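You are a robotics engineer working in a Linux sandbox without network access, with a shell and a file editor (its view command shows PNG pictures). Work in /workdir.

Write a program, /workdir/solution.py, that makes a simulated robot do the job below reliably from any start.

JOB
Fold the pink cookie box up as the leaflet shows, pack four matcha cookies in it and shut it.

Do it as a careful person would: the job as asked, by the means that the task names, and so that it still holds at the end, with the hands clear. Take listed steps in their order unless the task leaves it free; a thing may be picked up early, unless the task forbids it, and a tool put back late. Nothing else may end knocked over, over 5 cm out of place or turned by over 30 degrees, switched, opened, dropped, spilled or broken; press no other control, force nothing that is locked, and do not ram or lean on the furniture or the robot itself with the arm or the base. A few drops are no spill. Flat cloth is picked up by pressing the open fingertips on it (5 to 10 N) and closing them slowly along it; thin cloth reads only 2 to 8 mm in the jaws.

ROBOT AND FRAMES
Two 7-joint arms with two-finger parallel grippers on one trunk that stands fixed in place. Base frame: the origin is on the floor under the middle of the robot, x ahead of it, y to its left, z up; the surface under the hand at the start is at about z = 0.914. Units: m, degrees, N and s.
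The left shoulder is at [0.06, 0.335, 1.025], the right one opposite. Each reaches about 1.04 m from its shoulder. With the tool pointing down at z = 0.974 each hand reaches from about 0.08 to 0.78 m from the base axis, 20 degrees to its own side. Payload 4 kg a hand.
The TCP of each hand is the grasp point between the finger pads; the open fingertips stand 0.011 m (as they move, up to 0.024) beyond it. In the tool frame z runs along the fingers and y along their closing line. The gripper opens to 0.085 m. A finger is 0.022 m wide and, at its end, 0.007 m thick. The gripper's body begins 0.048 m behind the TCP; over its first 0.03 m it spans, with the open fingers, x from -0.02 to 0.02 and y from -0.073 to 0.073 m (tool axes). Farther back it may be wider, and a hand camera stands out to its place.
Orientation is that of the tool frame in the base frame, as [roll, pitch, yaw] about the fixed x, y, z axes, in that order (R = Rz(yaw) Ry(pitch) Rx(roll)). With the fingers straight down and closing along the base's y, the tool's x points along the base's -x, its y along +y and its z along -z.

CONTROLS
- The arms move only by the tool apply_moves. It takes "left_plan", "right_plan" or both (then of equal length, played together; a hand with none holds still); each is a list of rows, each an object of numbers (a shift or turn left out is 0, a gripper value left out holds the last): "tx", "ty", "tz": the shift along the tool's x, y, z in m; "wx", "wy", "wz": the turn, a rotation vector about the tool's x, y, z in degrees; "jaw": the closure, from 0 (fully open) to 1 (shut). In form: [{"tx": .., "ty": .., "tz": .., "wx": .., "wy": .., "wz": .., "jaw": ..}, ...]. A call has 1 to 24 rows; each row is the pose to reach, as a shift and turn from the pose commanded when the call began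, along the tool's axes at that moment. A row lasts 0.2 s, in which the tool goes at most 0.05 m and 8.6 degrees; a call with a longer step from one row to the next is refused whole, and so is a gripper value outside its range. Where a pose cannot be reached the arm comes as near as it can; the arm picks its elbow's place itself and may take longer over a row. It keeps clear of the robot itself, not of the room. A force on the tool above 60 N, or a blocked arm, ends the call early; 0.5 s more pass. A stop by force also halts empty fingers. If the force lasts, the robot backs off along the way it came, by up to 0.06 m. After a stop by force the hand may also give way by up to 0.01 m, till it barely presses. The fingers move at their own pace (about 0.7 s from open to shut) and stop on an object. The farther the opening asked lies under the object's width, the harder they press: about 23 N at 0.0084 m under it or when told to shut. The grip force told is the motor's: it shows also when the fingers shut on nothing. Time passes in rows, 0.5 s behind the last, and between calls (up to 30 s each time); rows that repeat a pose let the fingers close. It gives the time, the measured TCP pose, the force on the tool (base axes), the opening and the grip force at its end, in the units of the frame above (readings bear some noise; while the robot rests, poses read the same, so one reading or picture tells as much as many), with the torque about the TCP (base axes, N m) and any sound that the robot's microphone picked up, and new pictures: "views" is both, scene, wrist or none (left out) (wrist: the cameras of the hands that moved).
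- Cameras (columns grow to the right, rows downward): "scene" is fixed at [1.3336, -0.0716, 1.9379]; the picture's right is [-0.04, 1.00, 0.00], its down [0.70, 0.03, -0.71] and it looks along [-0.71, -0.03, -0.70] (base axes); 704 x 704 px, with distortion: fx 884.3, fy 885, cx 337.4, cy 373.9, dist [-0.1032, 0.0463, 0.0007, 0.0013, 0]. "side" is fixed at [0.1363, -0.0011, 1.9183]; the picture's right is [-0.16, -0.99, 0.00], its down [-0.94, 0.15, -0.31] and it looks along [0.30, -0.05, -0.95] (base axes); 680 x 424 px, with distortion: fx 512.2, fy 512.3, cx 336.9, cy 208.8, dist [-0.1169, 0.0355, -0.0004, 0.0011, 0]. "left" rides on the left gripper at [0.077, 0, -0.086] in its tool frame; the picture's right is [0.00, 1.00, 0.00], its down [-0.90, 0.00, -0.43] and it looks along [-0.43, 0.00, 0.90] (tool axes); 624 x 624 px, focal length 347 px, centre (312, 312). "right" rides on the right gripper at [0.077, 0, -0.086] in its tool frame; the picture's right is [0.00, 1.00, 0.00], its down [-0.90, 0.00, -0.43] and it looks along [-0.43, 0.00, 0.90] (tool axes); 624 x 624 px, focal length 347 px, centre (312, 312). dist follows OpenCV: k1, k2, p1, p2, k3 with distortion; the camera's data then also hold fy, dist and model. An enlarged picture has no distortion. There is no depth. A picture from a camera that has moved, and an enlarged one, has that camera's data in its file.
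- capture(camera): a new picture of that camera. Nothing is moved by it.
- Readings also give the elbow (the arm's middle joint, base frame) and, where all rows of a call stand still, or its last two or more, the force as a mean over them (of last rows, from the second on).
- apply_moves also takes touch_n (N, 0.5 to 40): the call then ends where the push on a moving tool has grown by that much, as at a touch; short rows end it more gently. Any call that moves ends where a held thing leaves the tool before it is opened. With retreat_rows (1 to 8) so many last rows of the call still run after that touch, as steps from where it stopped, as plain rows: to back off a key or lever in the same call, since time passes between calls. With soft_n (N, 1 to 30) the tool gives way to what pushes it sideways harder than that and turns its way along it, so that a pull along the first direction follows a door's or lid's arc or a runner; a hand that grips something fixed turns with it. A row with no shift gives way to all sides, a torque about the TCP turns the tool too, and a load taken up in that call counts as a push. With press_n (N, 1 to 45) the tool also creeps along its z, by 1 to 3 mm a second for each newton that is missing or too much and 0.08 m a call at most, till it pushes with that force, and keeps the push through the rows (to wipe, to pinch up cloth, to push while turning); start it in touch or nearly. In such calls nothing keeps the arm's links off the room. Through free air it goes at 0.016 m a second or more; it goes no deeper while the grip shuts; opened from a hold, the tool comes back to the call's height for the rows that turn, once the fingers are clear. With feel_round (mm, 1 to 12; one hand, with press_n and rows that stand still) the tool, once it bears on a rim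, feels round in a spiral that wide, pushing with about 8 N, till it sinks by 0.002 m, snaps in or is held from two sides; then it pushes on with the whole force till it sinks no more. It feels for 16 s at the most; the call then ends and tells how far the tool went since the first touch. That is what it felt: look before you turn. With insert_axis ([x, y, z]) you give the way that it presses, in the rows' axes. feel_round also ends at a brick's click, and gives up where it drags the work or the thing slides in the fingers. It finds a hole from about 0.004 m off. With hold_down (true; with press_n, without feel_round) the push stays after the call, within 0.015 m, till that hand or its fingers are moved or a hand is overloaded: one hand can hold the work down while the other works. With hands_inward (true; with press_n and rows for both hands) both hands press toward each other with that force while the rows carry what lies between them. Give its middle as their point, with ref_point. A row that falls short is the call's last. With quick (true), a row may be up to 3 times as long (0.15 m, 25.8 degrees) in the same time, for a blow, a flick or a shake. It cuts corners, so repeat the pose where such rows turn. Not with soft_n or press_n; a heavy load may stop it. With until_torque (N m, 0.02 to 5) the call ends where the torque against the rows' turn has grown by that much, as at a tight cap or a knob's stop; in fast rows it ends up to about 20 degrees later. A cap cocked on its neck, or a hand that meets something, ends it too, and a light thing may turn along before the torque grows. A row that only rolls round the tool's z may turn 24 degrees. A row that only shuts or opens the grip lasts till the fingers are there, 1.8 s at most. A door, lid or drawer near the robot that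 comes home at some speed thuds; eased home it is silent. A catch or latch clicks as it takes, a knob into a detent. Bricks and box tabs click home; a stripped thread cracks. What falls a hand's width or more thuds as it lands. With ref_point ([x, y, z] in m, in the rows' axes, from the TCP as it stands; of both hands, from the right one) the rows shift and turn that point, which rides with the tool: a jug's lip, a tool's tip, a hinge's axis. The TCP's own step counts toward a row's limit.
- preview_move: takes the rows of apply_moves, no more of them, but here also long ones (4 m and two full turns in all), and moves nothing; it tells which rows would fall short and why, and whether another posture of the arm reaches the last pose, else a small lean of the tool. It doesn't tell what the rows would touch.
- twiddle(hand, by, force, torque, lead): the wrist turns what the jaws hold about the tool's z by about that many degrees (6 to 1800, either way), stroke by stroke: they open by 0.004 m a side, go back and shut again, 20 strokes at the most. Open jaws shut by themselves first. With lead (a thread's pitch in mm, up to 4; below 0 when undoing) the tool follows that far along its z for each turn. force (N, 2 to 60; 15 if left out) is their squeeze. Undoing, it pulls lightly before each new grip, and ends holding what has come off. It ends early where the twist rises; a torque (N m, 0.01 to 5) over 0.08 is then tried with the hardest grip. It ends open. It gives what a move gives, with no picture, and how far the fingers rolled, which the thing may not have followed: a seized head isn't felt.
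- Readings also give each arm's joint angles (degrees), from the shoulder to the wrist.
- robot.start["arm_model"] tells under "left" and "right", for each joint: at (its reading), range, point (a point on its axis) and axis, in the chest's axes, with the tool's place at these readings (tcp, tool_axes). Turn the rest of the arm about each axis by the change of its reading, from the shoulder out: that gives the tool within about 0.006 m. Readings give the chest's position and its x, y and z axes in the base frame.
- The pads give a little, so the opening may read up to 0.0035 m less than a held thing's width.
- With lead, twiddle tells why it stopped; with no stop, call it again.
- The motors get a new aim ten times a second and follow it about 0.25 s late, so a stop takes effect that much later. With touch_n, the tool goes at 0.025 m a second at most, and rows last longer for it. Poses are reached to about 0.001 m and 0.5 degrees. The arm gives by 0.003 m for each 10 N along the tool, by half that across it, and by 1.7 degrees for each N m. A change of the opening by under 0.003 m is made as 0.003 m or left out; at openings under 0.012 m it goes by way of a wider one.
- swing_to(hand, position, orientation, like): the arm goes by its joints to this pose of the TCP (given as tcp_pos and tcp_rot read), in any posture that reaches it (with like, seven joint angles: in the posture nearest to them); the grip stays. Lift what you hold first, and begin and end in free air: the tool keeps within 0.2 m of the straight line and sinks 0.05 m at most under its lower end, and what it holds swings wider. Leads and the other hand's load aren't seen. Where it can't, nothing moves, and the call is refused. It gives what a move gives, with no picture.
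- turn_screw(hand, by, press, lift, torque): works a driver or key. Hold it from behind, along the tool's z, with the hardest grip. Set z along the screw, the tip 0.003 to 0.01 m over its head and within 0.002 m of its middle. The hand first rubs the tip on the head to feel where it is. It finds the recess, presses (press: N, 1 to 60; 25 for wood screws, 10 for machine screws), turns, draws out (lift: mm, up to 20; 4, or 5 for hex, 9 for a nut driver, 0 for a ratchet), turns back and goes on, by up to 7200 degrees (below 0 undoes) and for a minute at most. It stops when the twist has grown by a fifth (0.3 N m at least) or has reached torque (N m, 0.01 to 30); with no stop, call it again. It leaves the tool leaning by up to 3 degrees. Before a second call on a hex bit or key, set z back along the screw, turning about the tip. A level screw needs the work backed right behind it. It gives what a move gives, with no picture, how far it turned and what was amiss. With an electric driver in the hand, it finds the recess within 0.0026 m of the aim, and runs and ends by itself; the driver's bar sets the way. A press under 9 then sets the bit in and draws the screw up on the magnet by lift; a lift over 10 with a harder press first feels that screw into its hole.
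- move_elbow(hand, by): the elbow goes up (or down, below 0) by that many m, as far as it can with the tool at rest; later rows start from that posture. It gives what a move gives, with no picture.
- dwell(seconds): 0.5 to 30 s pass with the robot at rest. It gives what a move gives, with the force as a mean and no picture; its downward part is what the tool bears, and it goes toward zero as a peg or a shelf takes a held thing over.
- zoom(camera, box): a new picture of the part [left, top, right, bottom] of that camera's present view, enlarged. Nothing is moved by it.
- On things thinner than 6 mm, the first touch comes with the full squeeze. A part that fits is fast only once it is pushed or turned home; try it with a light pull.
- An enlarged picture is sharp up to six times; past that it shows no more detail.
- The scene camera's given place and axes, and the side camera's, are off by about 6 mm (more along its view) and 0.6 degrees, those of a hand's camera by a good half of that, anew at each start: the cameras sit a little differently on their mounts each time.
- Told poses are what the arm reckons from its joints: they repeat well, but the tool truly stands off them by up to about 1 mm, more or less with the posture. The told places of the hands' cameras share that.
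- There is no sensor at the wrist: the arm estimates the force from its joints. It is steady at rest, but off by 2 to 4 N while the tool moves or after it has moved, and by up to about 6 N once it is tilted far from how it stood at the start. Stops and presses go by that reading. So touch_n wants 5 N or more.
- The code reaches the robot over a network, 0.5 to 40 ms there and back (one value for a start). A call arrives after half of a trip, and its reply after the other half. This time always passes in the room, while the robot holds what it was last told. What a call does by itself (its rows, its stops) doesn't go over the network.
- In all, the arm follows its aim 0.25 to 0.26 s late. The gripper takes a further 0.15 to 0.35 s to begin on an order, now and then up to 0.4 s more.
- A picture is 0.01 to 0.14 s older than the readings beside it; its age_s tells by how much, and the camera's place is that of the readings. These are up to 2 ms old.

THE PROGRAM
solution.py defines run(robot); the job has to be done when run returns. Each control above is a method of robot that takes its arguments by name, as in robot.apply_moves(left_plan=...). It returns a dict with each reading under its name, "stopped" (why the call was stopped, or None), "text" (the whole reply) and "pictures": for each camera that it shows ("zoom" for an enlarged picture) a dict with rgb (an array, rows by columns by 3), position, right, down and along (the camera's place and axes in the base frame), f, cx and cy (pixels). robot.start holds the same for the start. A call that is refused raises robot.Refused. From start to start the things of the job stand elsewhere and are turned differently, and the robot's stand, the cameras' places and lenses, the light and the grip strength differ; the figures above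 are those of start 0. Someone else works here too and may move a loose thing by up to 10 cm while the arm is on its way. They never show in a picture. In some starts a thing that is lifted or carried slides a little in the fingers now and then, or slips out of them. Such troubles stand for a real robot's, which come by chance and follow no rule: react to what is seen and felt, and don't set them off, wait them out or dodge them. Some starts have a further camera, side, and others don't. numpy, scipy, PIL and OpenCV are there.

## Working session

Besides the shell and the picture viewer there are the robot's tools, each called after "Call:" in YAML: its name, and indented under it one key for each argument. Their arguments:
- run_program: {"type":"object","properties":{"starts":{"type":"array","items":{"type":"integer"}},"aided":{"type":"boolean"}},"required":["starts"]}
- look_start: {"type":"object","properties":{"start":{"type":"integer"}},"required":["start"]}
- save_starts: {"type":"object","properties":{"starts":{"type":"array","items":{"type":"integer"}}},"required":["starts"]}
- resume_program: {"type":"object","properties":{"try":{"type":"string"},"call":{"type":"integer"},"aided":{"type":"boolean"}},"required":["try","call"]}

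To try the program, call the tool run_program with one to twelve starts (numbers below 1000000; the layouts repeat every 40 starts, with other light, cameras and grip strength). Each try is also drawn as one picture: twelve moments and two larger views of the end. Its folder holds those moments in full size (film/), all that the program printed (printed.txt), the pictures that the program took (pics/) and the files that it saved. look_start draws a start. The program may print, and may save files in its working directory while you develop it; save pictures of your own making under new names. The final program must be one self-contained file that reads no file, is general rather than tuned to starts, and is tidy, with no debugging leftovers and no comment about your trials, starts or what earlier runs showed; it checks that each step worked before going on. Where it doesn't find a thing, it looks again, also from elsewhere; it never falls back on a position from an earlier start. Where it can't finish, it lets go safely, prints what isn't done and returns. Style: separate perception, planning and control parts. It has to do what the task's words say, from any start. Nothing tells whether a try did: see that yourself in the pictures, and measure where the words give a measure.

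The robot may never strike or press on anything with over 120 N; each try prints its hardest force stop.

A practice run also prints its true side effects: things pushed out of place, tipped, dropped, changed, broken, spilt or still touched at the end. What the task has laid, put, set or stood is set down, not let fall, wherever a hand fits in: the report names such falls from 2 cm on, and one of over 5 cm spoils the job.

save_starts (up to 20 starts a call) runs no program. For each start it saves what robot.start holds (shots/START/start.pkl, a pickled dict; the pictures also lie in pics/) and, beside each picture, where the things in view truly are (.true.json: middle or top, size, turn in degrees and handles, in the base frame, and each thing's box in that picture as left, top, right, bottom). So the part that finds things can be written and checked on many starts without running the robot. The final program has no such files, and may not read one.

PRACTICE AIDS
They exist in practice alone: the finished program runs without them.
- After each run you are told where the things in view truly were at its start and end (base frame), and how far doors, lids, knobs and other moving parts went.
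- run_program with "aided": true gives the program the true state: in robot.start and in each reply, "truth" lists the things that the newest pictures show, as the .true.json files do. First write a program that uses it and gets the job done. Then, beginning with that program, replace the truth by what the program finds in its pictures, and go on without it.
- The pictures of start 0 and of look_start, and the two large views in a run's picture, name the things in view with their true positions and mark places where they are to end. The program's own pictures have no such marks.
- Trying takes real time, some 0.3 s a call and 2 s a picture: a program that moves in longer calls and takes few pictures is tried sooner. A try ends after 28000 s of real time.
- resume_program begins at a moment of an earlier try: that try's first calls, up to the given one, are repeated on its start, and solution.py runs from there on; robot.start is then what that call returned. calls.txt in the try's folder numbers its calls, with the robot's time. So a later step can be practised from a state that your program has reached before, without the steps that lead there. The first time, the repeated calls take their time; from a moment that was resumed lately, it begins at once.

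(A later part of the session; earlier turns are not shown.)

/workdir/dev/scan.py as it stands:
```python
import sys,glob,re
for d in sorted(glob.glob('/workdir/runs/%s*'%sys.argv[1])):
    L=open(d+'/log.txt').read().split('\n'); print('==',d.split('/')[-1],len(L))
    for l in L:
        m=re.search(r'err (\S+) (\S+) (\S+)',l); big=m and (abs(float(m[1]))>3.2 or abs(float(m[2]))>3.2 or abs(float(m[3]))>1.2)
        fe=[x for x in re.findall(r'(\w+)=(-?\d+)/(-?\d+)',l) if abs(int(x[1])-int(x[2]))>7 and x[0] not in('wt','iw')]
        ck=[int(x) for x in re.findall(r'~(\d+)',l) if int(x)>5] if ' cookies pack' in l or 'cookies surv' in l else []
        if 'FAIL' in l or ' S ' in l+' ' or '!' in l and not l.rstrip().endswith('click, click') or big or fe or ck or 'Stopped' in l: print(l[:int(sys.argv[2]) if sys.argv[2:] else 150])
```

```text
truly, at the end (base frame, m): pink cookie box middle [0.455, 0.018, 0.915], turned -180.0 degrees; white rose middle [0.702, 0.586, 0.93], turned -103.0 degrees; pink cookie box back wall middle [0.455, -0.065, 0.941], turned to 87.5 degrees (shut 90.0, open 0.0); pink cookie box wall top middle [0.454, 0.097, 0.966], turned to 84.9 degrees (shut 90.0, open 0.0); pink cookie box front wall middle [0.454, 0.1, 0.941], turned to 89.4 degrees (shut 90.0, open 0.0); white rose middle [0.726, 0.622, 0.942], turned -143.0 degrees; pink cookie box inner wall middle [0.454, 0.093, 0.941], turned to 94.2 degrees (shut 90.0, open 0.0); pink cookie box left back ear middle [0.504, -0.06, 0.941], turned to 89.4 degrees (shut 90.0, open 0.0); pink cookie box lid flap middle [0.454, 0.088, 0.943], turned to 86.5 degrees (shut 90.0, open 0.0); white rose middle [0.719, 0.549, 0.93], turned -99.0 degrees; pink cookie box left front ear middle [0.502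, 0.097, 0.941], turned to 89.6 degrees (shut 90.0, open 0.0); pink cookie box right lid wing middle [0.385, 0.014, 0.945], turned to 97.5 degrees (shut 90.0, open 0.0); pink cookie box lid middle [0.455, 0.011, 0.964], turned to 93.2 degrees (shut 90.0, open 0.0); pink cookie box right side middle [0.378, 0.018, 0.941], turned to 89.6 degrees (shut 90.0, open 0.0); white rose middle [0.744, 0.573, 0.93], turned -96.0 degrees; pink cookie box left lid wing middle [0.525, 0.014, 0.945], turned to 95.4 degrees (shut 90.0, open 0.0)
truly, parts that move: pink cookie box right side turns from 90 (shut) to 0 (open) degrees: -0 at the start, -0 to 145.9 on the way, 89.6 at the end; pink cookie box back wall turns from 90 (shut) to 0 (open) degrees: -0 at the start, -0.1 to 90.5 on the way, 87.5 at the end; pink cookie box left side turns from 90 (shut) to 0 (open) degrees: -0 at the start, -0 to 145.9 on the way, 89.6 at the end; pink cookie box right back ear turns from 90 (shut) to 0 (open) degrees: 0 at the start, -27.3 to 156.5 on the way, 89.4 at the end; pink cookie box front wall turns from 90 (shut) to 0 (open) degrees: -0 at the start, -0 to 90.5 on the way, 89.4 at the end; pink cookie box left back ear turns from 90 (shut) to 0 (open) degrees: 0 at the start, -27 to 157.3 on the way, 89.4 at the end; pink cookie box right front ear turns from 90 (shut) to 0 (open) degrees: -0 at the start, -27.4 to 150.3 on the way, 89.6 at the end; pink cookie box wall top turns from 90 (shut) to 0 (open) degrees: -0 at the start, -0 to 98.2 on the way, 84.9 at the end
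The box is folded, packed with four cookies and shut.

start 92: the program ran to its end; ended at 783 s after 520 calls; force stops 0; side effects: none; picture: runs/066_start92/film.png
truly, at the start (base frame, m): pink cookie box middle [0.483, -0.129, 0.915], turned -180.0 degrees; matcha cookie middle [0.307, 0.119, 0.923], turned -90.0 degrees; pink cookie box inside top [0.483, -0.13, 0.917], turned -180.0 degrees; matcha cookie middle [0.383, 0.128, 0.923], turned -28.0 degrees; matcha cookie middle [0.573, 0.133, 0.923], turned 120.0 degrees; matcha cookie middle [0.474, 0.123, 0.923], turned 50.0 degrees; pink cookie box right side middle [0.381, -0.129, 0.915], turned to -0.0 degrees (shut 90.0, open 0.0); pink cookie box right back ear middle [0.382, -0.235, 0.915], turned to 0.0 degrees (shut 90.0, open 0.0); pink cookie box right front ear middle [0.381, -0.021, 0.915], turned to -0.0 degrees (shut 90.0, open 0.0); white rose middle [0.652, 0.486, 0.93], turned -103.0 degrees; pink cookie box back wall middle [0.483, -0.236, 0.915], turned to -0.0 degrees (shut 90.0, open 0.0); pink cookie box inner wall middle [0.483, 0.034, 0.915], turned to 0.0 degrees (shut 90.0, open 0.0); white rose middle [0.669, 0.449, 0.93], turned -99.0 degrees; pink cookie box front wall middle [0.483, -0.022, 0.915], turned to -0.0 degrees (shut 90.0, open 0.0); pink cookie box wall top middle [0.483, 0.006, 0.915], turned to -0.0 degrees (shut 90.0, open 0.0); white rose middle [0.676, 0.522, 0.942], turned -143.0 degrees
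truly, at the end (base frame, m): pink cookie box middle [0.386, -0.124, 0.915], turned 180.0 degrees; pink cookie box right back ear middle [0.337, -0.202, 0.941], turned to 89.4 degrees (shut 90.0, open 0.0); pink cookie box back wall middle [0.385, -0.206, 0.941], turned to 87.5 degrees (shut 90.0, open 0.0); pink cookie box left back ear middle [0.434, -0.202, 0.941], turned to 89.4 degrees (shut 90.0, open 0.0); white rose middle [0.652, 0.486, 0.93], turned -103.0 degrees; white rose middle [0.676, 0.522, 0.942], turned -143.0 degrees; pink cookie box lid middle [0.386, -0.131, 0.965], turned to 93.1 degrees (shut 90.0, open 0.0); pink cookie box right lid wing middle [0.316, -0.127, 0.945], turned to 97.0 degrees (shut 90.0, open 0.0); pink cookie box right side middle [0.309, -0.123, 0.941], turned to 89.4 degrees (shut 90.0, open 0.0); pink cookie box left lid wing middle [0.456, -0.128, 0.945], turned to 96.3 degrees (shut 90.0, open 0.0); pink cookie box left side middle [0.463, -0.124, 0.941], turned to 89.9 degrees (shut 90.0, open 0.0); white rose middle [0.669, 0.449, 0.93], turned -99.0 degrees; white rose middle [0.712, 0.519, 0.943], turned -64.0 degrees; white rose middle [0.694, 0.473, 0.93], turned -96.0 degrees; pink cookie box wall top middle [0.387, -0.045, 0.966], turned to 89.0 degrees (shut 90.0, open 0.0); pink cookie box lid flap middle [0.387, -0.053, 0.943], turned to 86.6 degrees (shut 90.0, open 0.0)
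truly, parts that move: pink cookie box right side turns from 90 (shut) to 0 (open) degrees: -0 at the start, -0 to 145.6 on the way, 89.4 at the end; pink cookie box right back ear turns from 90 (shut) to 0 (open) degrees: 0 at the start, -26.4 to 158.3 on the way, 89.4 at the end; pink cookie box right front ear turns from 90 (shut) to 0 (open) degrees: -0 at the start, -26.4 to 148.6 on the way, 89.6 at the end; pink cookie box back wall turns from 90 (shut) to 0 (open) degrees: -0 at the start, -0.1 to 90.5 on the way, 87.5 at the end; pink cookie box inner wall turns from 90 (shut) to 0 (open) degrees: 0 at the start, 0 to 110.7 on the way, 90.1 at the end; pink cookie box front wall turns from 90 (shut) to 0 (open) degrees: -0 at the start, -0 to 90.6 on the way, 89.4 at the end; pink cookie box wall top turns from 90 (shut) to 0 (open) degrees: -0 at the start, -0 to 98.3 on the way, 89 at the end; pink cookie box right lid wing turns from 90 (shut) to 0 (open) degrees: 0 at the start, 0 to 166.8 on the way, 97 at the end
The box is folded, packed with four cookies and shut.

start 93: the program ran to its end; ended at 782 s after 521 calls; force stops 0; side effects: none; picture: runs/066_start93/film.png
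truly, at the start (base frame, m): pink cookie box middle [0.503, -0.089, 0.915], turned 178.0 degrees; matcha cookie middle [0.413, 0.232, 0.923], turned -91.0 degrees; pink cookie box inside top [0.503, -0.091, 0.917], turned 178.0 degrees; matcha cookie middle [0.663, 0.173, 0.923], turned 107.0 degrees; matcha cookie middle [0.492, 0.162, 0.923], turned -20.0 degrees; matcha cookie middle [0.573, 0.22, 0.923], turned 40.0 degrees; pink cookie box right side middle [0.401, -0.085, 0.915], turned to -0.0 degrees (shut 90.0, open 0.0); pink cookie box right front ear middle [0.405, 0.022, 0.915], turned to -0.0 degrees (shut 90.0, open 0.0); pink cookie box right back ear middle [0.397, -0.191, 0.915], turned to 0.0 degrees (shut 90.0, open 0.0); pink cookie box front wall middle [0.507, 0.018, 0.915], turned to -0.0 degrees (shut 90.0, open 0.0); pink cookie box wall top middle [0.508, 0.046, 0.915], turned to -0.0 degrees (shut 90.0, open 0.0); pink cookie box back wall middle [0.499, -0.196, 0.915], turned to -0.0 degrees (shut 90.0, open 0.0); pink cookie box inner wall middle [0.509, 0.074, 0.915], turned to 0.0 degrees (shut 90.0, open 0.0); pink cookie box left side middle [0.604, -0.093, 0.915], turned to -0.0 degrees (shut 90.0, open 0.0); pink cookie box right lid wing middle [0.403, -0.297, 0.915], turned to 0.0 degrees (shut 90.0, open 0.0); pink cookie box left front ear middle [0.608, 0.015, 0.915], turned to -0.0 degrees (shut 90.0, open 0.0)
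truly, at the end (base frame, m): pink cookie box middle [0.483, -0.07, 0.915], turned 180.0 degrees; pink cookie box inside top [0.483, -0.072, 0.917], turned 180.0 degrees; pink cookie box back wall middle [0.482, -0.153, 0.941], turned to 87.6 degrees (shut 90.0, open 0.0); pink cookie box left back ear middle [0.531, -0.149, 0.941], turned to 89.4 degrees (shut 90.0, open 0.0); pink cookie box right lid wing middle [0.413, -0.074, 0.944], turned to 96.4 degrees (shut 90.0, open 0.0); pink cookie box right side middle [0.406, -0.069, 0.941], turned to 89.6 degrees (shut 90.0, open 0.0); pink cookie box lid middle [0.483, -0.077, 0.963], turned to 94.1 degrees (shut 90.0, open 0.0); white rose middle [0.752, 0.536, 0.93], turned -103.0 degrees; pink cookie box left lid wing middle [0.552, -0.075, 0.944], turned to 96.3 degrees (shut 90.0, open 0.0); pink cookie box left side middle [0.559, -0.071, 0.941], turned to 89.8 degrees (shut 90.0, open 0.0); white rose middle [0.776, 0.572, 0.942], turned -143.0 degrees; pink cookie box wall top middle [0.483, 0.009, 0.966], turned to 90.5 degrees (shut 90.0, open 0.0); pink cookie box lid flap middle [0.483, 0.0, 0.94], turned to 85.6 degrees (shut 90.0, open 0.0); pink cookie box inner wall middle [0.483, 0.005, 0.941], turned to 88.7 degrees (shut 90.0, open 0.0); white rose middle [0.769, 0.499, 0.93], turned -99.0 degrees
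truly, parts that move: pink cookie box right side turns from 90 (shut) to 0 (open) degrees: -0 at the start, -0 to 144.7 on the way, 89.6 at the end; pink cookie box right front ear turns from 90 (shut) to 0 (open) degrees: -0 at the start, -23.9 to 149.9 on the way, 89.6 at the end; pink cookie box right back ear turns from 90 (shut) to 0 (open) degrees: 0 at the start, -23.8 to 156.9 on the way, 90.2 at the end; pink cookie box front wall turns from 90 (shut) to 0 (open) degrees: -0 at the start, -0 to 90.6 on the way, 89.4 at the end; pink cookie box wall top turns from 90 (shut) to 0 (open) degrees: -0 at the start, -0 to 98.1 on the way, 90.5 at the end; pink cookie box back wall turns from 90 (shut) to 0 (open) degrees: -0 at the start, -0.4 to 90.5 on the way, 87.6 at the end; pink cookie box inner wall turns from 90 (shut) to 0 (open) degrees: 0 at the start, 0 to 109.3 on the way, 88.7 at the end; pink cookie box left side turns from 90 (shut) to 0 (open) degrees: -0 at the start, -0 to 146.5 on the way, 89.8 at the end
The box is folded, packed with four cookies and shut.

start 94: the program ran to its end; ended at 813 s after 548 calls; force stops 0; side effects: none; picture: runs/066_start94/film.png
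truly, at the start (base frame, m): pink cookie box middle [0.635, -0.144, 0.915], turned -174.0 degrees; matcha cookie middle [0.543, 0.089, 0.923], turned -17.0 degrees; pink cookie box inside top [0.636, -0.146, 0.917], turned -174.0 degrees; matcha cookie middle [0.626, 0.072, 0.923], turned 50.0 degrees; matcha cookie middle [0.463, 0.04, 0.923], turned -71.0 degrees; matcha cookie middle [0.706, 0.072, 0.923], turned 120.0 degrees; pink cookie box right side middle [0.534, -0.155, 0.915], turned to -0.0 degrees (shut 90.0, open 0.0); pink cookie box right front ear middle [0.523, -0.048, 0.915], turned to -0.0 degrees (shut 90.0, open 0.0); pink cookie box right back ear middle [0.546, -0.261, 0.915], turned to 0.0 degrees (shut 90.0, open 0.0); pink cookie box inner wall middle [0.618, 0.018, 0.915], turned to 0.0 degrees (shut 90.0, open 0.0); pink cookie box front wall middle [0.624, -0.038, 0.915], turned to -0.0 degrees (shut 90.0, open 0.0); pink cookie box wall top middle [0.621, -0.01, 0.915], turned to -0.0 degrees (shut 90.0, open 0.0); pink cookie box back wall middle [0.647, -0.25, 0.915], turned to -0.0 degrees (shut 90.0, open 0.0); pink cookie box right lid wing middle [0.568, -0.364, 0.915], turned to 0.0 degrees (shut 90.0, open 0.0)
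truly, at the end (base frame, m): pink cookie box middle [0.5, -0.113, 0.915], turned 180.0 degrees; pink cookie box inside top [0.5, -0.114, 0.917], turned 180.0 degrees; pink cookie box back wall middle [0.499, -0.195, 0.941], turned to 87.6 degrees (shut 90.0, open 0.0); pink cookie box right lid wing middle [0.43, -0.117, 0.945], turned to 96.1 degrees (shut 90.0, open 0.0); pink cookie box left back ear middle [0.548, -0.191, 0.941], turned to 89.4 degrees (shut 90.0, open 0.0); pink cookie box right side middle [0.423, -0.112, 0.941], turned to 89.5 degrees (shut 90.0, open 0.0); pink cookie box lid middle [0.5, -0.12, 0.964], turned to 93.4 degrees (shut 90.0, open 0.0); pink cookie box left lid wing middle [0.569, -0.117, 0.945], turned to 97.2 degrees (shut 90.0, open 0.0); pink cookie box left side middle [0.576, -0.113, 0.941], turned to 89.4 degrees (shut 90.0, open 0.0); pink cookie box wall top middle [0.5, -0.034, 0.966], turned to 88.3 degrees (shut 90.0, open 0.0); pink cookie box lid flap middle [0.5, -0.043, 0.942], turned to 86.3 degrees (shut 90.0, open 0.0)
truly, parts that move: pink cookie box right side turns from 90 (shut) to 0 (open) degrees: -0 at the start, -0 to 144.7 on the way, 89.5 at the end; pink cookie box right front ear turns from 90 (shut) to 0 (open) degrees: -0 at the start, -23.9 to 149.6 on the way, 89.6 at the end; pink cookie box right back ear turns from 90 (shut) to 0 (open) degrees: 0 at the start, -23.8 to 157.3 on the way, 89.4 at the end; pink cookie box inner wall turns from 90 (shut) to 0 (open) degrees: 0 at the start, 0 to 109.5 on the way, 90.9 at the end; pink cookie box front wall turns from 90 (shut) to 0 (open) degrees: -0 at the start, -0 to 90.7 on the way, 89.4 at the end; pink cookie box wall top turns from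 90 (shut) to 0 (open) degrees: -0 at the start, -0 to 98.2 on the way, 88.3 at the end; pink cookie box back wall turns from 90 (shut) to 0 (open) degrees: -0 at the start, -0.2 to 90.5 on the way, 87.6 at the end; pink cookie box right lid wing turns from 90 (shut) to 0 (open) degrees: 0 at the start, 0 to 165.2 on the way, 96.1 at the end
The box is folded, packed with four cookies and shut.

start 95: the program ran to its end; ended at 791 s after 529 calls; force stops 0; side effects: none; picture: runs/066_start95/film.png
truly, at the start (base frame, m): pink cookie box middle [0.606, -0.231, 0.915], turned 162.0 degrees; matcha cookie middle [0.626, 0.022, 0.923], turned 50.0 degrees; pink cookie box inside top [0.606, -0.233, 0.917], turned 162.0 degrees; matcha cookie middle [0.516, 0.02, 0.923], turned -45.0 degrees; matcha cookie middle [0.588, 0.106, 0.923], turned -74.0 degrees; matcha cookie middle [0.711, 0.007, 0.923], turned 139.0 degrees; pink cookie box right back ear middle [0.477, -0.301, 0.915], turned to 0.0 degrees (shut 90.0, open 0.0); pink cookie box right side middle [0.509, -0.2, 0.915], turned to -0.0 degrees (shut 90.0, open 0.0); pink cookie box right lid wing middle [0.455, -0.405, 0.915], turned to 0.0 degrees (shut 90.0, open 0.0); pink cookie box back wall middle [0.574, -0.333, 0.915], turned to -0.0 degrees (shut 90.0, open 0.0); pink cookie box right front ear middle [0.542, -0.098, 0.915], turned to -0.0 degrees (shut 90.0, open 0.0); pink cookie box lid middle [0.543, -0.429, 0.915], turned to 0.0 degrees (shut 90.0, open 0.0); pink cookie box front wall middle [0.639, -0.129, 0.915], turned to -0.0 degrees (shut 90.0, open 0.0); pink cookie box wall top middle [0.647, -0.102, 0.915], turned to -0.0 degrees (shut 90.0, open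 0.0); pink cookie box left back ear middle [0.671, -0.363, 0.915], turned to 0.0 degrees (shut 90.0, open 0.0); pink cookie box lid flap middle [0.514, -0.522, 0.915], turned to 0.0 degrees (shut 90.0, open 0.0)
truly, at the end (base frame, m): pink cookie box middle [0.489, -0.129, 0.915], turned -180.0 degrees; pink cookie box right back ear middle [0.441, -0.207, 0.941], turned to 89.4 degrees (shut 90.0, open 0.0); pink cookie box back wall middle [0.49, -0.211, 0.941], turned to 87.5 degrees (shut 90.0, open 0.0); pink cookie box left back ear middle [0.539, -0.207, 0.941], turned to 89.5 degrees (shut 90.0, open 0.0); pink cookie box right lid wing middle [0.419, -0.133, 0.946], turned to 95.6 degrees (shut 90.0, open 0.0); pink cookie box right side middle [0.413, -0.129, 0.941], turned to 89.8 degrees (shut 90.0, open 0.0); pink cookie box lid middle [0.489, -0.136, 0.965], turned to 93.0 degrees (shut 90.0, open 0.0); pink cookie box left lid wing middle [0.56, -0.132, 0.945], turned to 94.7 degrees (shut 90.0, open 0.0); pink cookie box left side middle [0.566, -0.128, 0.941], turned to 89.3 degrees (shut 90.0, open 0.0); pink cookie box wall top middle [0.489, -0.05, 0.966], turned to 88.3 degrees (shut 90.0, open 0.0); pink cookie box lid flap middle [0.489, -0.059, 0.943], turned to 86.7 degrees (shut 90.0, open 0.0); pink cookie box inner wall middle [0.489, -0.054, 0.941], turned to 90.9 degrees (shut 90.0, open 0.0)
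truly, parts that move: pink cookie box right back ear turns from 90 (shut) to 0 (open) degrees: 0 at the start, -23.2 to 156.7 on the way, 89.4 at the end; pink cookie box right side turns from 90 (shut) to 0 (open) degrees: -0 at the start, -0 to 144.5 on the way, 89.8 at the end; pink cookie box right lid wing turns from 90 (shut) to 0 (open) degrees: 0 at the start, 0 to 164.3 on the way, 95.6 at the end; pink cookie box back wall turns from 90 (shut) to 0 (open) degrees: -0 at the start, -0.4 to 90.5 on the way, 87.5 at the end; pink cookie box right front ear turns from 90 (shut) to 0 (open) degrees: -0 at the start, -23.3 to 148.9 on the way, 89.6 at the end; pink cookie box lid turns from 90 (shut) to 0 (open) degrees: 0 at the start, -0.3 to 93 on the way, 93 at the end; pink cookie box front wall turns from 90 (shut) to 0 (open) degrees: -0 at the start, -0 to 90.7 on the way, 89.4 at the end; pink cookie box wall top turns from 90 (shut) to 0 (open) degrees: -0 at the start, -0 to 98.3 on the way, 88.3 at the end
The box is folded, packed with four cookies and shut.

start 97: the program ran to its end; ended at 795 s after 478 calls; force stops 0; side effects: none; picture: runs/066_start97/film.png
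truly, at the start (base frame, m): pink cookie box middle [0.535, -0.112, 0.915], turned 176.0 degrees; matcha cookie middle [0.353, 0.033, 0.923], turned -101.0 degrees; pink cookie box inside top [0.535, -0.113, 0.917], turned 176.0 degrees; matcha cookie middle [0.397, 0.131, 0.923], turned -18.0 degrees; matcha cookie middle [0.59, 0.151, 0.923], turned 98.0 degrees; matcha cookie middle [0.487, 0.178, 0.923], turned 29.0 degrees; pink cookie box right side middle [0.434, -0.104, 0.915], turned to -0.0 degrees (shut 90.0, open 0.0); pink cookie box right back ear middle [0.426, -0.21, 0.915], turned to 0.0 degrees (shut 90.0, open 0.0); pink cookie box right front ear middle [0.442, 0.003, 0.915], turned to -0.0 degrees (shut 90.0, open 0.0); pink cookie box back wall middle [0.527, -0.218, 0.915], turned to -0.0 degrees (shut 90.0, open 0.0); pink cookie box right lid wing middle [0.428, -0.316, 0.915], turned to 0.0 degrees (shut 90.0, open 0.0); pink cookie box front wall middle [0.543, -0.005, 0.915], turned to -0.0 degrees (shut 90.0, open 0.0); pink cookie box wall top middle [0.545, 0.023, 0.915], turned to -0.0 degrees (shut 90.0, open 0.0); pink cookie box inner wall middle [0.547, 0.051, 0.915], turned to 0.0 degrees (shut 90.0, open 0.0); pink cookie box lid middle [0.519, -0.319, 0.915], turned to 0.0 degrees (shut 90.0, open 0.0); pink cookie box left side middle [0.636, -0.119, 0.915], turned to -0.0 degrees (shut 90.0, open 0.0)
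truly, at the end (base frame, m): pink cookie box middle [0.431, -0.113, 0.915], turned 180.0 degrees; matcha cookie middle [0.461, -0.147, 0.926], turned 68.0 degrees; matcha cookie middle [0.403, -0.143, 0.926], turned 90.0 degrees; matcha cookie middle [0.461, -0.087, 0.926], turned -55.0 degrees; matcha cookie middle [0.404, -0.089, 0.926], turned 0.0 degrees; pink cookie box back wall middle [0.431, -0.195, 0.941], turned to 87.6 degrees (shut 90.0, open 0.0); pink cookie box left back ear middle [0.48, -0.191, 0.941], turned to 89.4 degrees (shut 90.0, open 0.0); pink cookie box lid middle [0.431, -0.12, 0.964], turned to 93.4 degrees (shut 90.0, open 0.0); pink cookie box right lid wing middle [0.361, -0.117, 0.945], turned to 96.8 degrees (shut 90.0, open 0.0); pink cookie box right side middle [0.354, -0.113, 0.941], turned to 89.5 degrees (shut 90.0, open 0.0); white rose middle [0.702, 0.486, 0.93], turned -103.0 degrees; white rose middle [0.726, 0.522, 0.942], turned -143.0 degrees; pink cookie box left lid wing middle [0.501, -0.117, 0.945], turned to 96.0 degrees (shut 90.0, open 0.0); pink cookie box left side middle [0.508, -0.113, 0.941], turned to 89.6 degrees (shut 90.0, open 0.0); pink cookie box wall top middle [0.431, -0.034, 0.966], turned to 88.1 degrees (shut 90.0, open 0.0); white rose middle [0.719, 0.449, 0.93], turned -99.0 degrees
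truly, parts that move: pink cookie box right side turns from 90 (shut) to 0 (open) degrees: -0 at the start, -0 to 144.7 on the way, 89.5 at the end; pink cookie box right back ear turns from 90 (shut) to 0 (open) degrees: 0 at the start, -24 to 157.4 on the way, 90.5 at the end; pink cookie box right front ear turns from 90 (shut) to 0 (open) degrees: -0 at the start, -24 to 151 on the way, 89.6 at the end; pink cookie box back wall turns from 90 (shut) to 0 (open) degrees: -0 at the start, -0.1 to 90.5 on the way, 87.6 at the end; pink cookie box right lid wing turns from 90 (shut) to 0 (open) degrees: 0 at the start, 0 to 166.3 on the way, 96.8 at the end; pink cookie box front wall turns from 90 (shut) to 0 (open) degrees: -0 at the start, -0 to 90.6 on the way, 89.4 at the end; pink cookie box wall top turns from 90 (shut) to 0 (open) degrees: -0 at the start, -0 to 98.1 on the way, 88.1 at the end; pink cookie box inner wall turns from 90 (shut) to 0 (open) degrees: 0 at the start, 0 to 110 on the way, 91 at the end
The box is folded, packed with four cookies and shut.

start 99: the program ran to its end; ended at 825 s after 480 calls; force stops 0; side effects: none; picture: runs/066_start99/film.png
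truly, at the start (base frame, m): pink cookie box middle [0.535, -0.197, 0.915], turned 164.0 degrees; matcha cookie middle [0.483, 0.047, 0.923], turned -42.0 degrees; pink cookie box inside top [0.535, -0.199, 0.917], turned 164.0 degrees; matcha cookie middle [0.65, 0.041, 0.923], turned 96.0 degrees; matcha cookie middle [0.57, 0.067, 0.923], turned 36.0 degrees; matcha cookie middle [0.4, -0.004, 0.923], turned -86.0 degrees; pink cookie box right side middle [0.437, -0.169, 0.915], turned to -0.0 degrees (shut 90.0, open 0.0); pink cookie box right back ear middle [0.408, -0.271, 0.915], turned to 0.0 degrees (shut 90.0, open 0.0); pink cookie box back wall middle [0.505, -0.3, 0.915], turned to -0.0 degrees (shut 90.0, open 0.0); pink cookie box right front ear middle [0.467, -0.066, 0.915], turned to -0.0 degrees (shut 90.0, open 0.0); pink cookie box front wall middle [0.565, -0.095, 0.915], turned to -0.0 degrees (shut 90.0, open 0.0); pink cookie box right lid wing middle [0.389, -0.375, 0.915], turned to 0.0 degrees (shut 90.0, open 0.0); pink cookie box wall top middle [0.572, -0.067, 0.915], turned to -0.0 degrees (shut 90.0, open 0.0); pink cookie box inner wall middle [0.58, -0.041, 0.915], turned to 0.0 degrees (shut 90.0, open 0.0); pink cookie box lid middle [0.477, -0.398, 0.915], turned to 0.0 degrees (shut 90.0, open 0.0); pink cookie box left side middle [0.633, -0.225, 0.915], turned to -0.0 degrees (shut 90.0, open 0.0)
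truly, at the end (base frame, m): pink cookie box middle [0.48, -0.149, 0.915], turned -179.0 degrees; matcha cookie middle [0.509, -0.123, 0.926], turned 20.0 degrees; matcha cookie middle [0.454, -0.126, 0.926], turned -118.0 degrees; pink cookie box right back ear middle [0.433, -0.228, 0.941], turned to 89.4 degrees (shut 90.0, open 0.0); pink cookie box back wall middle [0.481, -0.232, 0.941], turned to 87.5 degrees (shut 90.0, open 0.0); pink cookie box left back ear middle [0.53, -0.227, 0.941], turned to 89.5 degrees (shut 90.0, open 0.0); pink cookie box right lid wing middle [0.411, -0.154, 0.946], turned to 97.4 degrees (shut 90.0, open 0.0); pink cookie box right side middle [0.404, -0.15, 0.941], turned to 89.7 degrees (shut 90.0, open 0.0); pink cookie box lid middle [0.48, -0.156, 0.965], turned to 93.0 degrees (shut 90.0, open 0.0); pink cookie box left lid wing middle [0.551, -0.152, 0.945], turned to 94.0 degrees (shut 90.0, open 0.0); pink cookie box left side middle [0.557, -0.148, 0.941], turned to 89.3 degrees (shut 90.0, open 0.0); pink cookie box wall top middle [0.479, -0.07, 0.966], turned to 89.4 degrees (shut 90.0, open 0.0); pink cookie box lid flap middle [0.48, -0.079, 0.944], turned to 86.7 degrees (shut 90.0, open 0.0); pink cookie box inner wall middle [0.48, -0.074, 0.941], turned to 89.8 degrees (shut 90.0, open 0.0); pink cookie box front wall middle [0.479, -0.067, 0.941], turned to 89.4 degrees (shut 90.0, open 0.0)
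truly, parts that move: pink cookie box right side turns from 90 (shut) to 0 (open) degrees: -0 at the start, -0 to 146.1 on the way, 89.7 at the end; pink cookie box right back ear turns from 90 (shut) to 0 (open) degrees: 0 at the start, -27.9 to 158.1 on the way, 89.4 at the end; pink cookie box back wall turns from 90 (shut) to 0 (open) degrees: -0 at the start, -0.1 to 90.5 on the way, 87.5 at the end; pink cookie box right front ear turns from 90 (shut) to 0 (open) degrees: -0 at the start, -27.9 to 151.3 on the way, 89.6 at the end; pink cookie box front wall turns from 90 (shut) to 0 (open) degrees: -0 at the start, -0 to 90.5 on the way, 89.4 at the end; pink cookie box right lid wing turns from 90 (shut) to 0 (open) degrees: 0 at the start, 0 to 167.3 on the way, 97.4 at the end; pink cookie box wall top turns from 90 (shut) to 0 (open) degrees: -0 at the start, -0 to 98 on the way, 89.4 at the end; pink cookie box inner wall turns from 90 (shut) to 0 (open) degrees: 0 at the start, 0 to 109.9 on the way, 89.8 at the end
The box is folded, packed with four cookies and shut.
```

```bash
cd /workdir && ls && cat build.sh && wc -l src/*.py && rm -rf /tmp/src_v6 && cp -r src /tmp/src_v6 && python3 dev/scan.py 066 | head -80
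```

```text
__pycache__
build.sh
dev
ed.py
ed2.py
geo.py
kin.py
last.sh
mk.sh
pics
rect.py
resume.py
runs
sh.py
shots
solution.py
src
start0
tools_sheet.py
tr.py
v
#!/bin/bash
# build.sh final | dev | oracle [extra file]
cd /workdir
case $1 in
 final) cat src/*.py > solution.py;;
 dev) cat src/*.py dev/hooks.py dev/watch.py $2 > solution.py;;
 oracle) cat src/*.py dev/hooks.py dev/oracle.py $2 > solution.py;;
esac
python3 -m py_compile solution.py && wc -l solution.py
  249 src/a_model.py
  459 src/b_perception.py
  369 src/c_plan.py
  172 src/d_control.py
  616 src/e_job.py
 1865 total
== 066_start51 78
240 #67 hold/approach OK (461 -4 -1.5) err 0.7 0.6 -0.3 0.91 [140, 124, 119]  ns=71/81 nfe=-5/-12
302 #88 fold_by_edge/approach OK (463 -0 -1.1) err 0.8 2.9 -0.2 0.93 [38, 176, 162]  ns=71/87
319 #91 fold_front_wall/fold_by_edge OK (464 -1 -1.2) err 1.4 2.1 -0.3 0.92 [12, 174, 131]  fw=33/31 ns=71/86
   ! 343 fold_front_wall/roll_front_wall  stopped in row 5 (left hand): the held thing left the tool; the commanded pose is now the measured one
   ! 345 fold_front_wall/roll_front_wall  stopped in row 3 (left hand): the held thing left the tool; the commanded pose is now the measured one
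714 #192 shut_lid/take_over_lid OK (462 19 0.4) err 0.6 -0.2 -0.2 0.80 [86, 105, 132] S fw=88/89 bw=93/89 lid=67/70 fwg=88/96
== 066_start80 77
732 #131 shut_lid/take_over_lid OK (448 -105 -0.5) err -0.1 -0.4 -0.1 0.81 [96, 148]  bw=88/89 lid=70/70 nwg=84/97
754 #133 shut_lid/tuck_lid OK (448 -104 -0.8) err -0.3 -0.3 -0.5 0.83 [127, 127]  bw=87/87 lid=87/88 flap=92/91 nwg=84/96
781 #135 attempt/shut_lid OK (447 -102 -0.7) err -1.0 0.6 -0.3 0.92 [95, 172]  bw=85 lid=96/94 flap=92/86 nwg=84/96
== 066_start87 78
319 #59 fold_by_edge/approach OK (452 -111 -0.9) err -0.2 1.9 -0.5 0.85 [43, 232]  nfe=92/87 fs=97/88
336 #61 fold_front_wall/fold_by_edge OK (454 -112 -1.0) err 1.4 0.7 -0.7 0.90 [0, 239]  fw=42/38 fs=101/87
   ! 363 fold_front_wall/roll_front_wall  stopped in row 4 (left hand): the held thing left the tool; the commanded pose is now the measured one
376 #65 attempt/fold_front_wall OK (454 -111 -0.9) err 0.7 0.8 -0.6 0.79 [56, 169] S fw=89/90 wt=84/76 iw=95/102 nfe=82/90 fbe=92/94
400 #67 pinch/approach OK (451 -111 -0.8) err -1.6 1.4 -0.5 0.80 [75, 289] S
420 #71 hold/approach OK (451 -89 -0.5) err 1.4 0.6 -0.4 0.79 [208, 241] S
429 #73 fold_back_wall/approach OK (450 -88 -0.4) err 1.0 1.2 -0.4 0.80 [161, 241] S
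616 #101 pack_cookies/take_stock OK (451 -90 -0.2) err 0.5 0.6 -0.3 0.77 [0, 289] S fwg=94/97
631 #105 fetch_cookie/place_cookie OK (452 -89 -0.2) err 1.1 1.5 -0.4 0.80 [51, 304] S
678 #117 fetch_cookie/place_cookie OK (451 -90 -0.1) err 0.2 0.8 -0.4 0.80 [4, 296] S
756 #131 shut_lid/take_over_lid OK (451 -90 -0.3) err 0.5 0.6 -0.3 0.77 [91, 118] S bw=91/90 lid=69/70
== 066_start89 80
84 #17 hold/approach OK (464 -209 -9.3) err -0.1 0.7 0.3 0.74 [224, 70] S
98 #19 fold_by_edge/approach OK (466 -209 -9.4) err 0.7 1.7 0.5 0.79 [98, 223] S
246 #35 fold_sides/fold_by_edge OK (376 -203 -0.5) err 1.3 0.3 0.2 0.93 [156, 234]  ns=75/87 fs=87/87 ffe=-13/-13 fbe=-13/-13
249 #37 fold_ear/approach OK (376 -203 -0.5) err 1.4 0.3 0.4 0.96 [172, 219]  ns=75/87
264 #39 fold_ears/fold_ear OK (378 -203 -0.6) err 2.7 0.7 0.1 0.97 [194, 219]  ns=75/87 fs=81/80 fbe=91/92
367 #61 fold_front_wall/fold_by_edge FAIL (378 -203 -0.4) err 0.7 1.2 0.2 0.96 [0, 142]  fw=40/37 wt=0/6
   ! 395 fold_front_wall/roll_front_wall  stopped in row 5 (left hand): the held thing left the tool; the commanded pose is now the measured one
649 #104 pack_cookies/take_stock FAIL (378 -120 1.5) err 2.8 3.0 0.8 0.04 [0, 3] S bw=17/41 flap=65/60 nwg=116/98
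664 #108 fetch_cookie/place_cookie OK (375 -123 0.6) err 0.2 0.2 -0.0 0.74 [48, 56] S flap=65/60
686 #114 fetch_cookie/place_cookie OK (375 -121 0.7) err -0.4 1.6 0.1 0.74 [20, 67] S
696 #116 cookies pack [-29, -30, 3]~1 [-70, 155, 0]~2 [27, -34, 3]~2 [30, 157, 0]~8
713 #120 fetch_cookie/place_cookie FAIL (378 -120 1.6) err 2.4 2.4 0.9 0.04 [0, 3] S bw=17 nwg=116/98 fwg=91
717 #120 fetch_cookie/place_cookie OK (376 -123 0.6) err 0.7 0.2 -0.0 0.75 [5, 64, 23, 149, 67] S flap=60/60
744 #129 fetch_cookie/place_cookie OK (375 -122 0.8) err -0.4 0.4 0.1 0.70 [33, 60] S
795 #137 shut_lid/take_over_lid OK (375 -123 0.8) err -0.4 -0.3 0.3 0.88 [99, 31]  bw=90/89 lid=69/70 fwg=87/96
== 066_start90 78
330 #61 fold_front_wall/fold_by_edge FAIL (438 -280 46.7) err -109.4 -121.1 47.6 0.00 [0, 0] S fw=40/39
625 #108 fetch_cookie/place_cookie OK (548 -110 0.7) err 0.9 0.7 -0.0 0.99 [50, 108]  nwg=85/98
647 #114 fetch_cookie/place_cookie OK (547 -111 0.8) err 0.4 0.3 0.1 0.99 [20, 112]  nwg=84/98
== 066_start91 77
   ! 336 fold_front_wall/roll_front_wall  stopped in row 5 (left hand): the held thing left the tool; the commanded pose is now the measured one
== 066_start92 77
173 #46 fold_by_edge/approach OK (383 -120 0.2) err 0.7 1.2 0.0 0.90 [104, 183, 168]  nbe=-0/-12
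187 #49 fold_sides/fold_by_edge OK (382 -121 -0.6) err 0.4 1.6 0.1 0.92 [97, 165, 234]  nfe=-6/-12 nbe=-1/-12 fs=24/24
217 #52 fold_sides/fold_by_edge OK (382 -122 -0.8) err 0.0 1.6 0.3 0.90 [164, 186, 166]  nbe=6/-12 fs=88/88 ffe=-13/-14 fbe=-13/-14
238 #58 fold_ears/fold_ear OK (382 -123 -1.0) err -0.0 1.0 -0.1 0.91 [217, 247, 189]  nfe=-6/-12 nbe=-3/-12 fs=82/81 fbe=91/92
258 #64 fold_ears/fold_ear OK (382 -123 -1.0) err -0.0 1.1 -0.1 0.84 [151, 285, 144]  ns=82/81 nfe=-2/-12 nbe=92/92
323 #88 fold_by_edge/approach OK (383 -123 -0.8) err -0.4 1.0 -0.0 0.79 [41, 267, 127] S nbe=85/92
644 #166 fetch_cookie/place_cookie OK (386 -124 -0.4) err -0.0 1.5 -0.1 0.84 [5, 240, 156]  nwg=83/98
659 #173 pack_cookies/take_stock OK (385 -125 -0.2) err -0.9 0.7 0.0 0.86 [42, 227, 225]  nwg=82/98
672 #178 fetch_cookie/place_cookie OK (386 -127 -0.3) err -0.0 -1.2 0.0 0.84 [33, 202, 182]  nwg=82/98
747 #193 shut_lid/tuck_lid OK (385 -123 -0.4) err -0.9 0.6 0.2 0.95 [119, 152, 49]  bw=87/87 lid=86/86 flap=82/91
== 066_start93 78
156 #46 fold_by_edge/approach OK (480 -88 -0.1) err -0.0 1.6 -0.1 0.90 [107, 244, 109]  nfe=-1/-11
170 #49 fold_sides/fold_by_edge OK (479 -90 -1.3) err 0.2 1.3 -0.3 0.95 [98, 230, 104]  nfe=-1/-11 fs=26/26
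199 #52 fold_sides/fold_by_edge OK (478 -91 -1.5) err -0.6 1.7 -0.1 0.96 [170, 261, 93]  nfe=-1/-11 fs=87/87 ffe=-13/-14 fbe=-13/-14
202 #55 fold_ear/approach OK (478 -91 -1.5) err -0.4 1.6 -0.2 0.94 [174, 217, 163]  nfe=-1/-11
218 #58 fold_ears/fold_ear OK (479 -92 -1.6) err -0.4 1.1 -0.2 0.96 [192, 268, 94]  nfe=-1/-11 fs=82/82 fbe=91/91
221 #61 fold_ear/approach OK (479 -92 -1.7) err -0.2 0.9 -0.3 0.94 [102, 344, 88]  nfe=-0/-11
237 #64 fold_ears/fold_ear OK (480 -92 -1.6) err 0.2 0.7 0.0 0.93 [186, 310, 133]  ns=81/80 nfe=-2/-11 nbe=91/92
   ! 344 fold_front_wall/roll_front_wall  stopped in row 4 (left hand): the held thing left the tool; the commanded pose is now the measured one
   ! 347 fold_front_wall/roll_front_wall  stopped in row 5 (left hand): the held thing left the tool; the commanded pose is now the measured one
723 #192 shut_lid/take_over_lid OK (482 -72 -0.6) err -0.5 0.3 0.1 0.85 [101, 122, 9]  bw=89/89 lid=71/71 fwg=88/97
== 066_start94 78
23 #1 survey/search OK (633 -149 6.0) err -2.5 -4.6 -0.0 0.89 [68, 91, 121, 282] 
85 #28 fold_by_edge/approach OK (635 -145 5.8) err -0.7 -0.5 -0.5 0.80 [103, 24, 106] S
   ! 364 fold_front_wall/roll_front_wall  stopped in row 4 (left hand): the held thing left the tool; the commanded pose is now the measured one
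774 #198 shut_lid/tuck_lid OK (499 -114 -0.8) err -0.5 -1.2 -0.4 0.88 [135, 150, 51]  bw=88/87 lid=87/87 flap=88/91 nwg=98/96 fwg=83/97
801 #201 attempt/shut_lid OK (499 -114 -0.7) err -0.9 -1.5 -0.4 0.96 [98, 174, 46]  bw=88/88 lid=89/93 fwg=84/97
== 066_start95 76
688 #183 pack_cookies/take_stock OK (490 -131 0.5) err 0.6 -0.3 -0.2 0.90 [172, 100, 154]  flap=48/60
== 066_start97 82
   ! 356 fold_front_wall/roll_front_wall  stopped in row 5 (left hand): the held thing left the tool; the commanded pose is now the measured one
674 #123 cookies pack [-46, 149, 0]~3 [-33, -32, 3]~7 [27, 24, 3]~5 [21, -36, 3]~9
737 #135 shut_lid/take_over_lid OK (431 -115 -0.1) err -1.0 -1.5 0.0 0.87 [96, 123]  bw=90/89 lid=68/69 fwg=87/96
758 #137 shut_lid/tuck_lid OK (430 -113 0.1) err -1.2 -0.6 0.1 0.90 [177, 136]  bw=87/87 lid=89/88 flap=99/90 fwg=88/96
```

```bash
cd /workdir && cat src/a_model.py
```

```text
"""Fold the pink cookie box, pack four matcha cookies in it and shut it.

Lengths are in mm and angles in degrees. The box frame lies on the counter under the middle
of the box's base, with Y toward the front wall (the lid is at -Y) and Z up. The "near" panels
are at -X, the "far" ones at +X.

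Parts: geometry and models, perception, planning, control, and the job that joins them.
"""
import re
from copy import copy
from dataclasses import dataclass, field, replace
from itertools import product
from typing import NamedTuple, Optional

import cv2
import numpy as np
from scipy.spatial import ConvexHull
from scipy.spatial.transform import Rotation

LEFT, RIGHT = "left", "right"
COUNTER_Z = 914.0


class JobError(Exception):
    """A step can't be done."""


# ======================================================================================
# Geometry and models
# ======================================================================================

def sin(angle):
    return np.sin(np.radians(angle))


def cos(angle):
    return np.cos(np.radians(angle))


def turn(vector):
    """Rotation matrix of a rotation vector."""
    return cv2.Rodrigues(np.radians(np.asarray(vector, float)))[0]


def turn_vector(rotation):
    return Rotation.from_matrix(rotation).as_rotvec(degrees=True)


def frame(rotation=np.eye(3), origin=(0, 0, 0)):
    result = np.eye(4)
    result[:3, :3], result[:3, 3] = rotation, origin
    return result


def shift(x=0.0, y=0.0, z=0.0):
    return frame(origin=(x, y, z))


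def turn_about(point, vector):
    rotation = turn(vector)
    return frame(rotation, np.asarray(point) - rotation @ point)


def inverse(pose):
    return frame(pose[:3, :3].T, -pose[:3, :3].T @ pose[:3, 3])


def apply(pose, points):
    return np.asarray(points, float) @ pose[:3, :3].T + pose[:3, 3]


def block(xs, ys, zs):
    """The corners of an axis-parallel block."""
    return np.array([(x, y, z) for x in xs for y in ys for z in zs], float)


# ---- The box -------------------------------------------------------------------------

CARD = 3.0                  # thickness; the creases hinge at half of it
HALF_X, HALF_Y = 76.5, 81.6
WALL, LID, FLAP, WING = 50.0, 153.0, 38.5, 42.3
EAR_Y, WING_X = 78.3, 71.7
WALL_TOP, INNER_WALL = 6.6, 47.3
LID_Y = HALF_Y + WALL
FLAP_Y = LID_Y + LID
COOKIE_RADIUS, COOKIE_HEIGHT = 25.0, 18.0


class Panel(NamedTuple):
    parent: Optional[str]
    hinge: tuple            # a point of its crease on the flat blank
    outward: tuple          # the way it extends from there
    outline: list           # its corners on the flat blank, from one end of the crease to the other

    @property
    def axis(self):
        """The axis that folds the panel up and inward."""
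        return np.array([self.outward[1], -self.outward[0], 0.0])


def _panels():
    def strip(parent, y0, y1, half):
        return Panel(parent, (0, y0), (0, np.sign(y0)), mirrored([(half, y0), (half, y1)]))

    def mirrored(half):
        return [(-x, y) for x, y in half] + half[::-1]

    top_y = LID_Y + WALL_TOP
    panels = {
        "base": Panel(None, (0, 0), (0, 1), mirrored([(HALF_X, -HALF_Y), (HALF_X, HALF_Y)])),
        "front wall": strip("base", HALF_Y, LID_Y, 77.7),
        "wall top": strip("front wall", LID_Y, top_y, 73.8),
        "inner wall": Panel("wall top", (0, top_y), (0, 1), mirrored(
            [(73.7, top_y), (70.8, 186), (59.5, 186), (58, 189), (25, 189), (23.5, 186)])),
        "back wall": strip("base", -HALF_Y, -LID_Y, HALF_X),
        "lid": strip("back wall", -LID_Y, -FLAP_Y, WING_X),
        "flap": Panel("lid", (0, -FLAP_Y), (0, -1), mirrored([(67.5, -FLAP_Y), (55.8, -326)])),
    }
    side = [(HALF_X, -EAR_Y), (HALF_X + WALL, -EAR_Y), (HALF_X + WALL, EAR_Y), (HALF_X, EAR_Y)]
    wing = [(WING_X, -138), (84, -142.3), (93, -150), (104, -165.2), (114, -184), (114, -261.8), (WING_X, -277.8)]
    for name, sx in (("near", -1), ("far", 1)):
        panels[f"{name} side"] = Panel("base", (sx * HALF_X, 0), (sx, 0), [(sx * x, y) for x, y in side])
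        panels[f"{name} wing"] = Panel("lid", (sx * WING_X, 0), (sx, 0), [(sx * x, y) for x, y in wing])
        for end, sy, tip in (("front", 1, 137.5), ("back", -1, 136.2)):
            ear = [(79.3, EAR_Y), (79.3, tip), (114.5, tip), (124.5, tip - 20), (124.5, EAR_Y)]
            panels[f"{name} {end} ear"] = Panel(f"{name} side", (0, sy * EAR_Y), (0, sy),
                                                [(sx * x, sy * y) for x, y in ear])
    return panels


PANELS = _panels()          # parents come before their children
EARS = [name for name in PANELS if name.endswith(" ear")]
DOUBLE_WALL = ["wall top", "inner wall"]
TRAY = {**dict.fromkeys(["near side", "far side", *EARS], 90.0), "wall top": 88.0, "inner wall": 91.0}


@dataclass(frozen=True)
class Box:
    """Where the box lies and how far each crease is folded."""
    x: float
    y: float
    yaw: float
    folds: dict = field(default_factory=dict)
    locked: bool = False    # the front wall's tabs are home, which fixes the tray's folds
    tipped: bool = False    # the lid is held flat, so that the back crease lifts the tray

    def __getitem__(self, panel):
        return self.folds.get(panel, 0.0)

    def folded(self, folds):
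        return replace(self, folds={**self.folds, **folds})

    def moved(self, dx, dy, dyaw):
        return replace(self, x=self.x + dx, y=self.y + dy, yaw=self.yaw + dyaw)

    @property
    def frame(self):
        return frame(turn((0, 0, self.yaw)), (self.x, self.y, COUNTER_Z))

    def panel_frames(self):
        """For each panel, the motion from its place on the flat blank to its place in the box frame."""
        def crease(name):
            panel = PANELS[name]
            return turn_about((*panel.hinge, CARD / 2), panel.axis * self[name])

        frames = {"base": inverse(crease("back wall")) if self.tipped else np.eye(4)}
        for name, panel in PANELS.items():
            if panel.parent:
                frames[name] = frames[panel.parent] @ crease(name)
        return frames

    def panel_corners(self):
        """The corners of each panel in the base frame."""
        return {name: apply(self.frame @ pose, [(x, y, CARD / 2) for x, y in PANELS[name].outline])
                for name, pose in self.panel_frames().items()}


# ---- The robot -----------------------------------------------------------------------

MAX_OPENING = 85.0
PAD_WIDTH, PAD_THICKNESS = 22.0, 7.0
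FINGERS_DOWN = np.diag([-1.0, 1.0, -1.0])


def finger_length(opening):
    """How far the fingertips stand beyond the TCP; they swing on links as the jaws close."""
    return np.sqrt(57.5 ** 2 - (opening / 2 - 5.7) ** 2) - 33.4


def hand_blocks(opening):
    """Convex parts that enclose a gripper, in its tool frame; the camera is the last."""
    tip, half = finger_length(opening), opening / 2
    parts = []
    for side in (-1, 1):
        knuckle = block((-14, 14), (side * half, side * (half + 31)), (tip - 51,))
        parts.append(np.vstack([block((-11, 11), (side * half, side * (half + PAD_THICKNESS)), (tip,)), knuckle]))
        parts.append(np.vstack([block((-20, 20), (side * half, side * (half + 31)), (tip - 42, tip - 51)),
                                block((-20, 20), (side * 8, side * 62), (-65, -90))]))
    return parts + [block((-38, 38), (-43, 43), (-48, -150)), block((0, 95), (-25, 25), (-86, -150))]


class ArmModel:
    """Kinematics of one arm, from the model that the robot gives of itself."""

    def __init__(self, start, hand):
        model = start["arm_model"][hand]
        chest = frame(np.array(start["chest axes"]).T, np.array(start["chest position"]) * 1000)
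        self.reference = np.array(model["at"])
        self.limits = np.array(model["range"])
        self.points = apply(chest, np.array(model["point"]) * 1000)
        axes = np.array(model["axis"]) @ chest[:3, :3].T
        self.axes = axes / np.linalg.norm(axes, axis=1, keepdims=True)
        axes = Rotation.from_matrix(np.array(model["tool_axes"]).T).as_matrix()
        self.tool = chest @ frame(axes, np.array(model["tcp"]) * 1000)

    def forward(self, angles):
        """The tool's pose, and each joint's place and axis."""
        motion, points, axes = np.eye(4), [], []
        for point, axis, change in zip(self.points, self.axes, angles - self.reference):
            points.append(apply(motion, point))
            axes.append(motion[:3, :3] @ axis)
            motion = motion @ turn_about(point, axis * change)
        return motion @ self.tool, np.array(points), np.array(axes)

    def posture(self, pose, swivel):
        """Elbow-up joint angles for a pose with the third joint at `swivel`, or None if out of reach."""
        toward = pose[:2, 3] - self.points[0, :2]
        heading = np.degrees(np.arctan2(toward[1], toward[0])) * self.axes[0, 2]
        angles = np.array([heading, 25.0, swivel, 80.0, 0.0, 75.0, 0.0])
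        tool, _, axes = self.forward(angles)
        across = tool[:3, :3].T @ pose[:3, 0]
        angles[6] = np.degrees(np.arctan2(across[1], across[0])) * np.sign(axes[6] @ tool[:3, 2])
        free = [0, 1, 3, 4, 5, 6]
        for _ in range(40):
            tool, points, axes = self.forward(angles)
            error = np.r_[pose[:3, 3] - tool[:3, 3], turn_vector(pose[:3, :3] @ tool[:3, :3].T)]
            if np.abs(error).max() < 0.05:
                angles = (angles + 180) % 360 - 180
                inside = np.all((angles > self.limits[:, 0] + 3) & (angles < self.limits[:, 1] - 3))
                return angles if inside else None
            jacobian = np.vstack([np.radians(np.cross(axes, tool[:3, 3] - points)).T, axes.T])
            change = np.linalg.lstsq(jacobian[:, free], error, rcond=1e-4)[0]
            angles[free] += change * min(1.0, 15 / np.abs(change).max())
        return None

    def reaches(self, pose):
        """Whether the pose can be taken with the elbow bent and the wrist clear of its stops."""
        angles = self.posture(pose, 0)
        return angles is not None and angles[3] > 28 and abs(angles[5]) < 108 and abs(angles[6]) < 160
```

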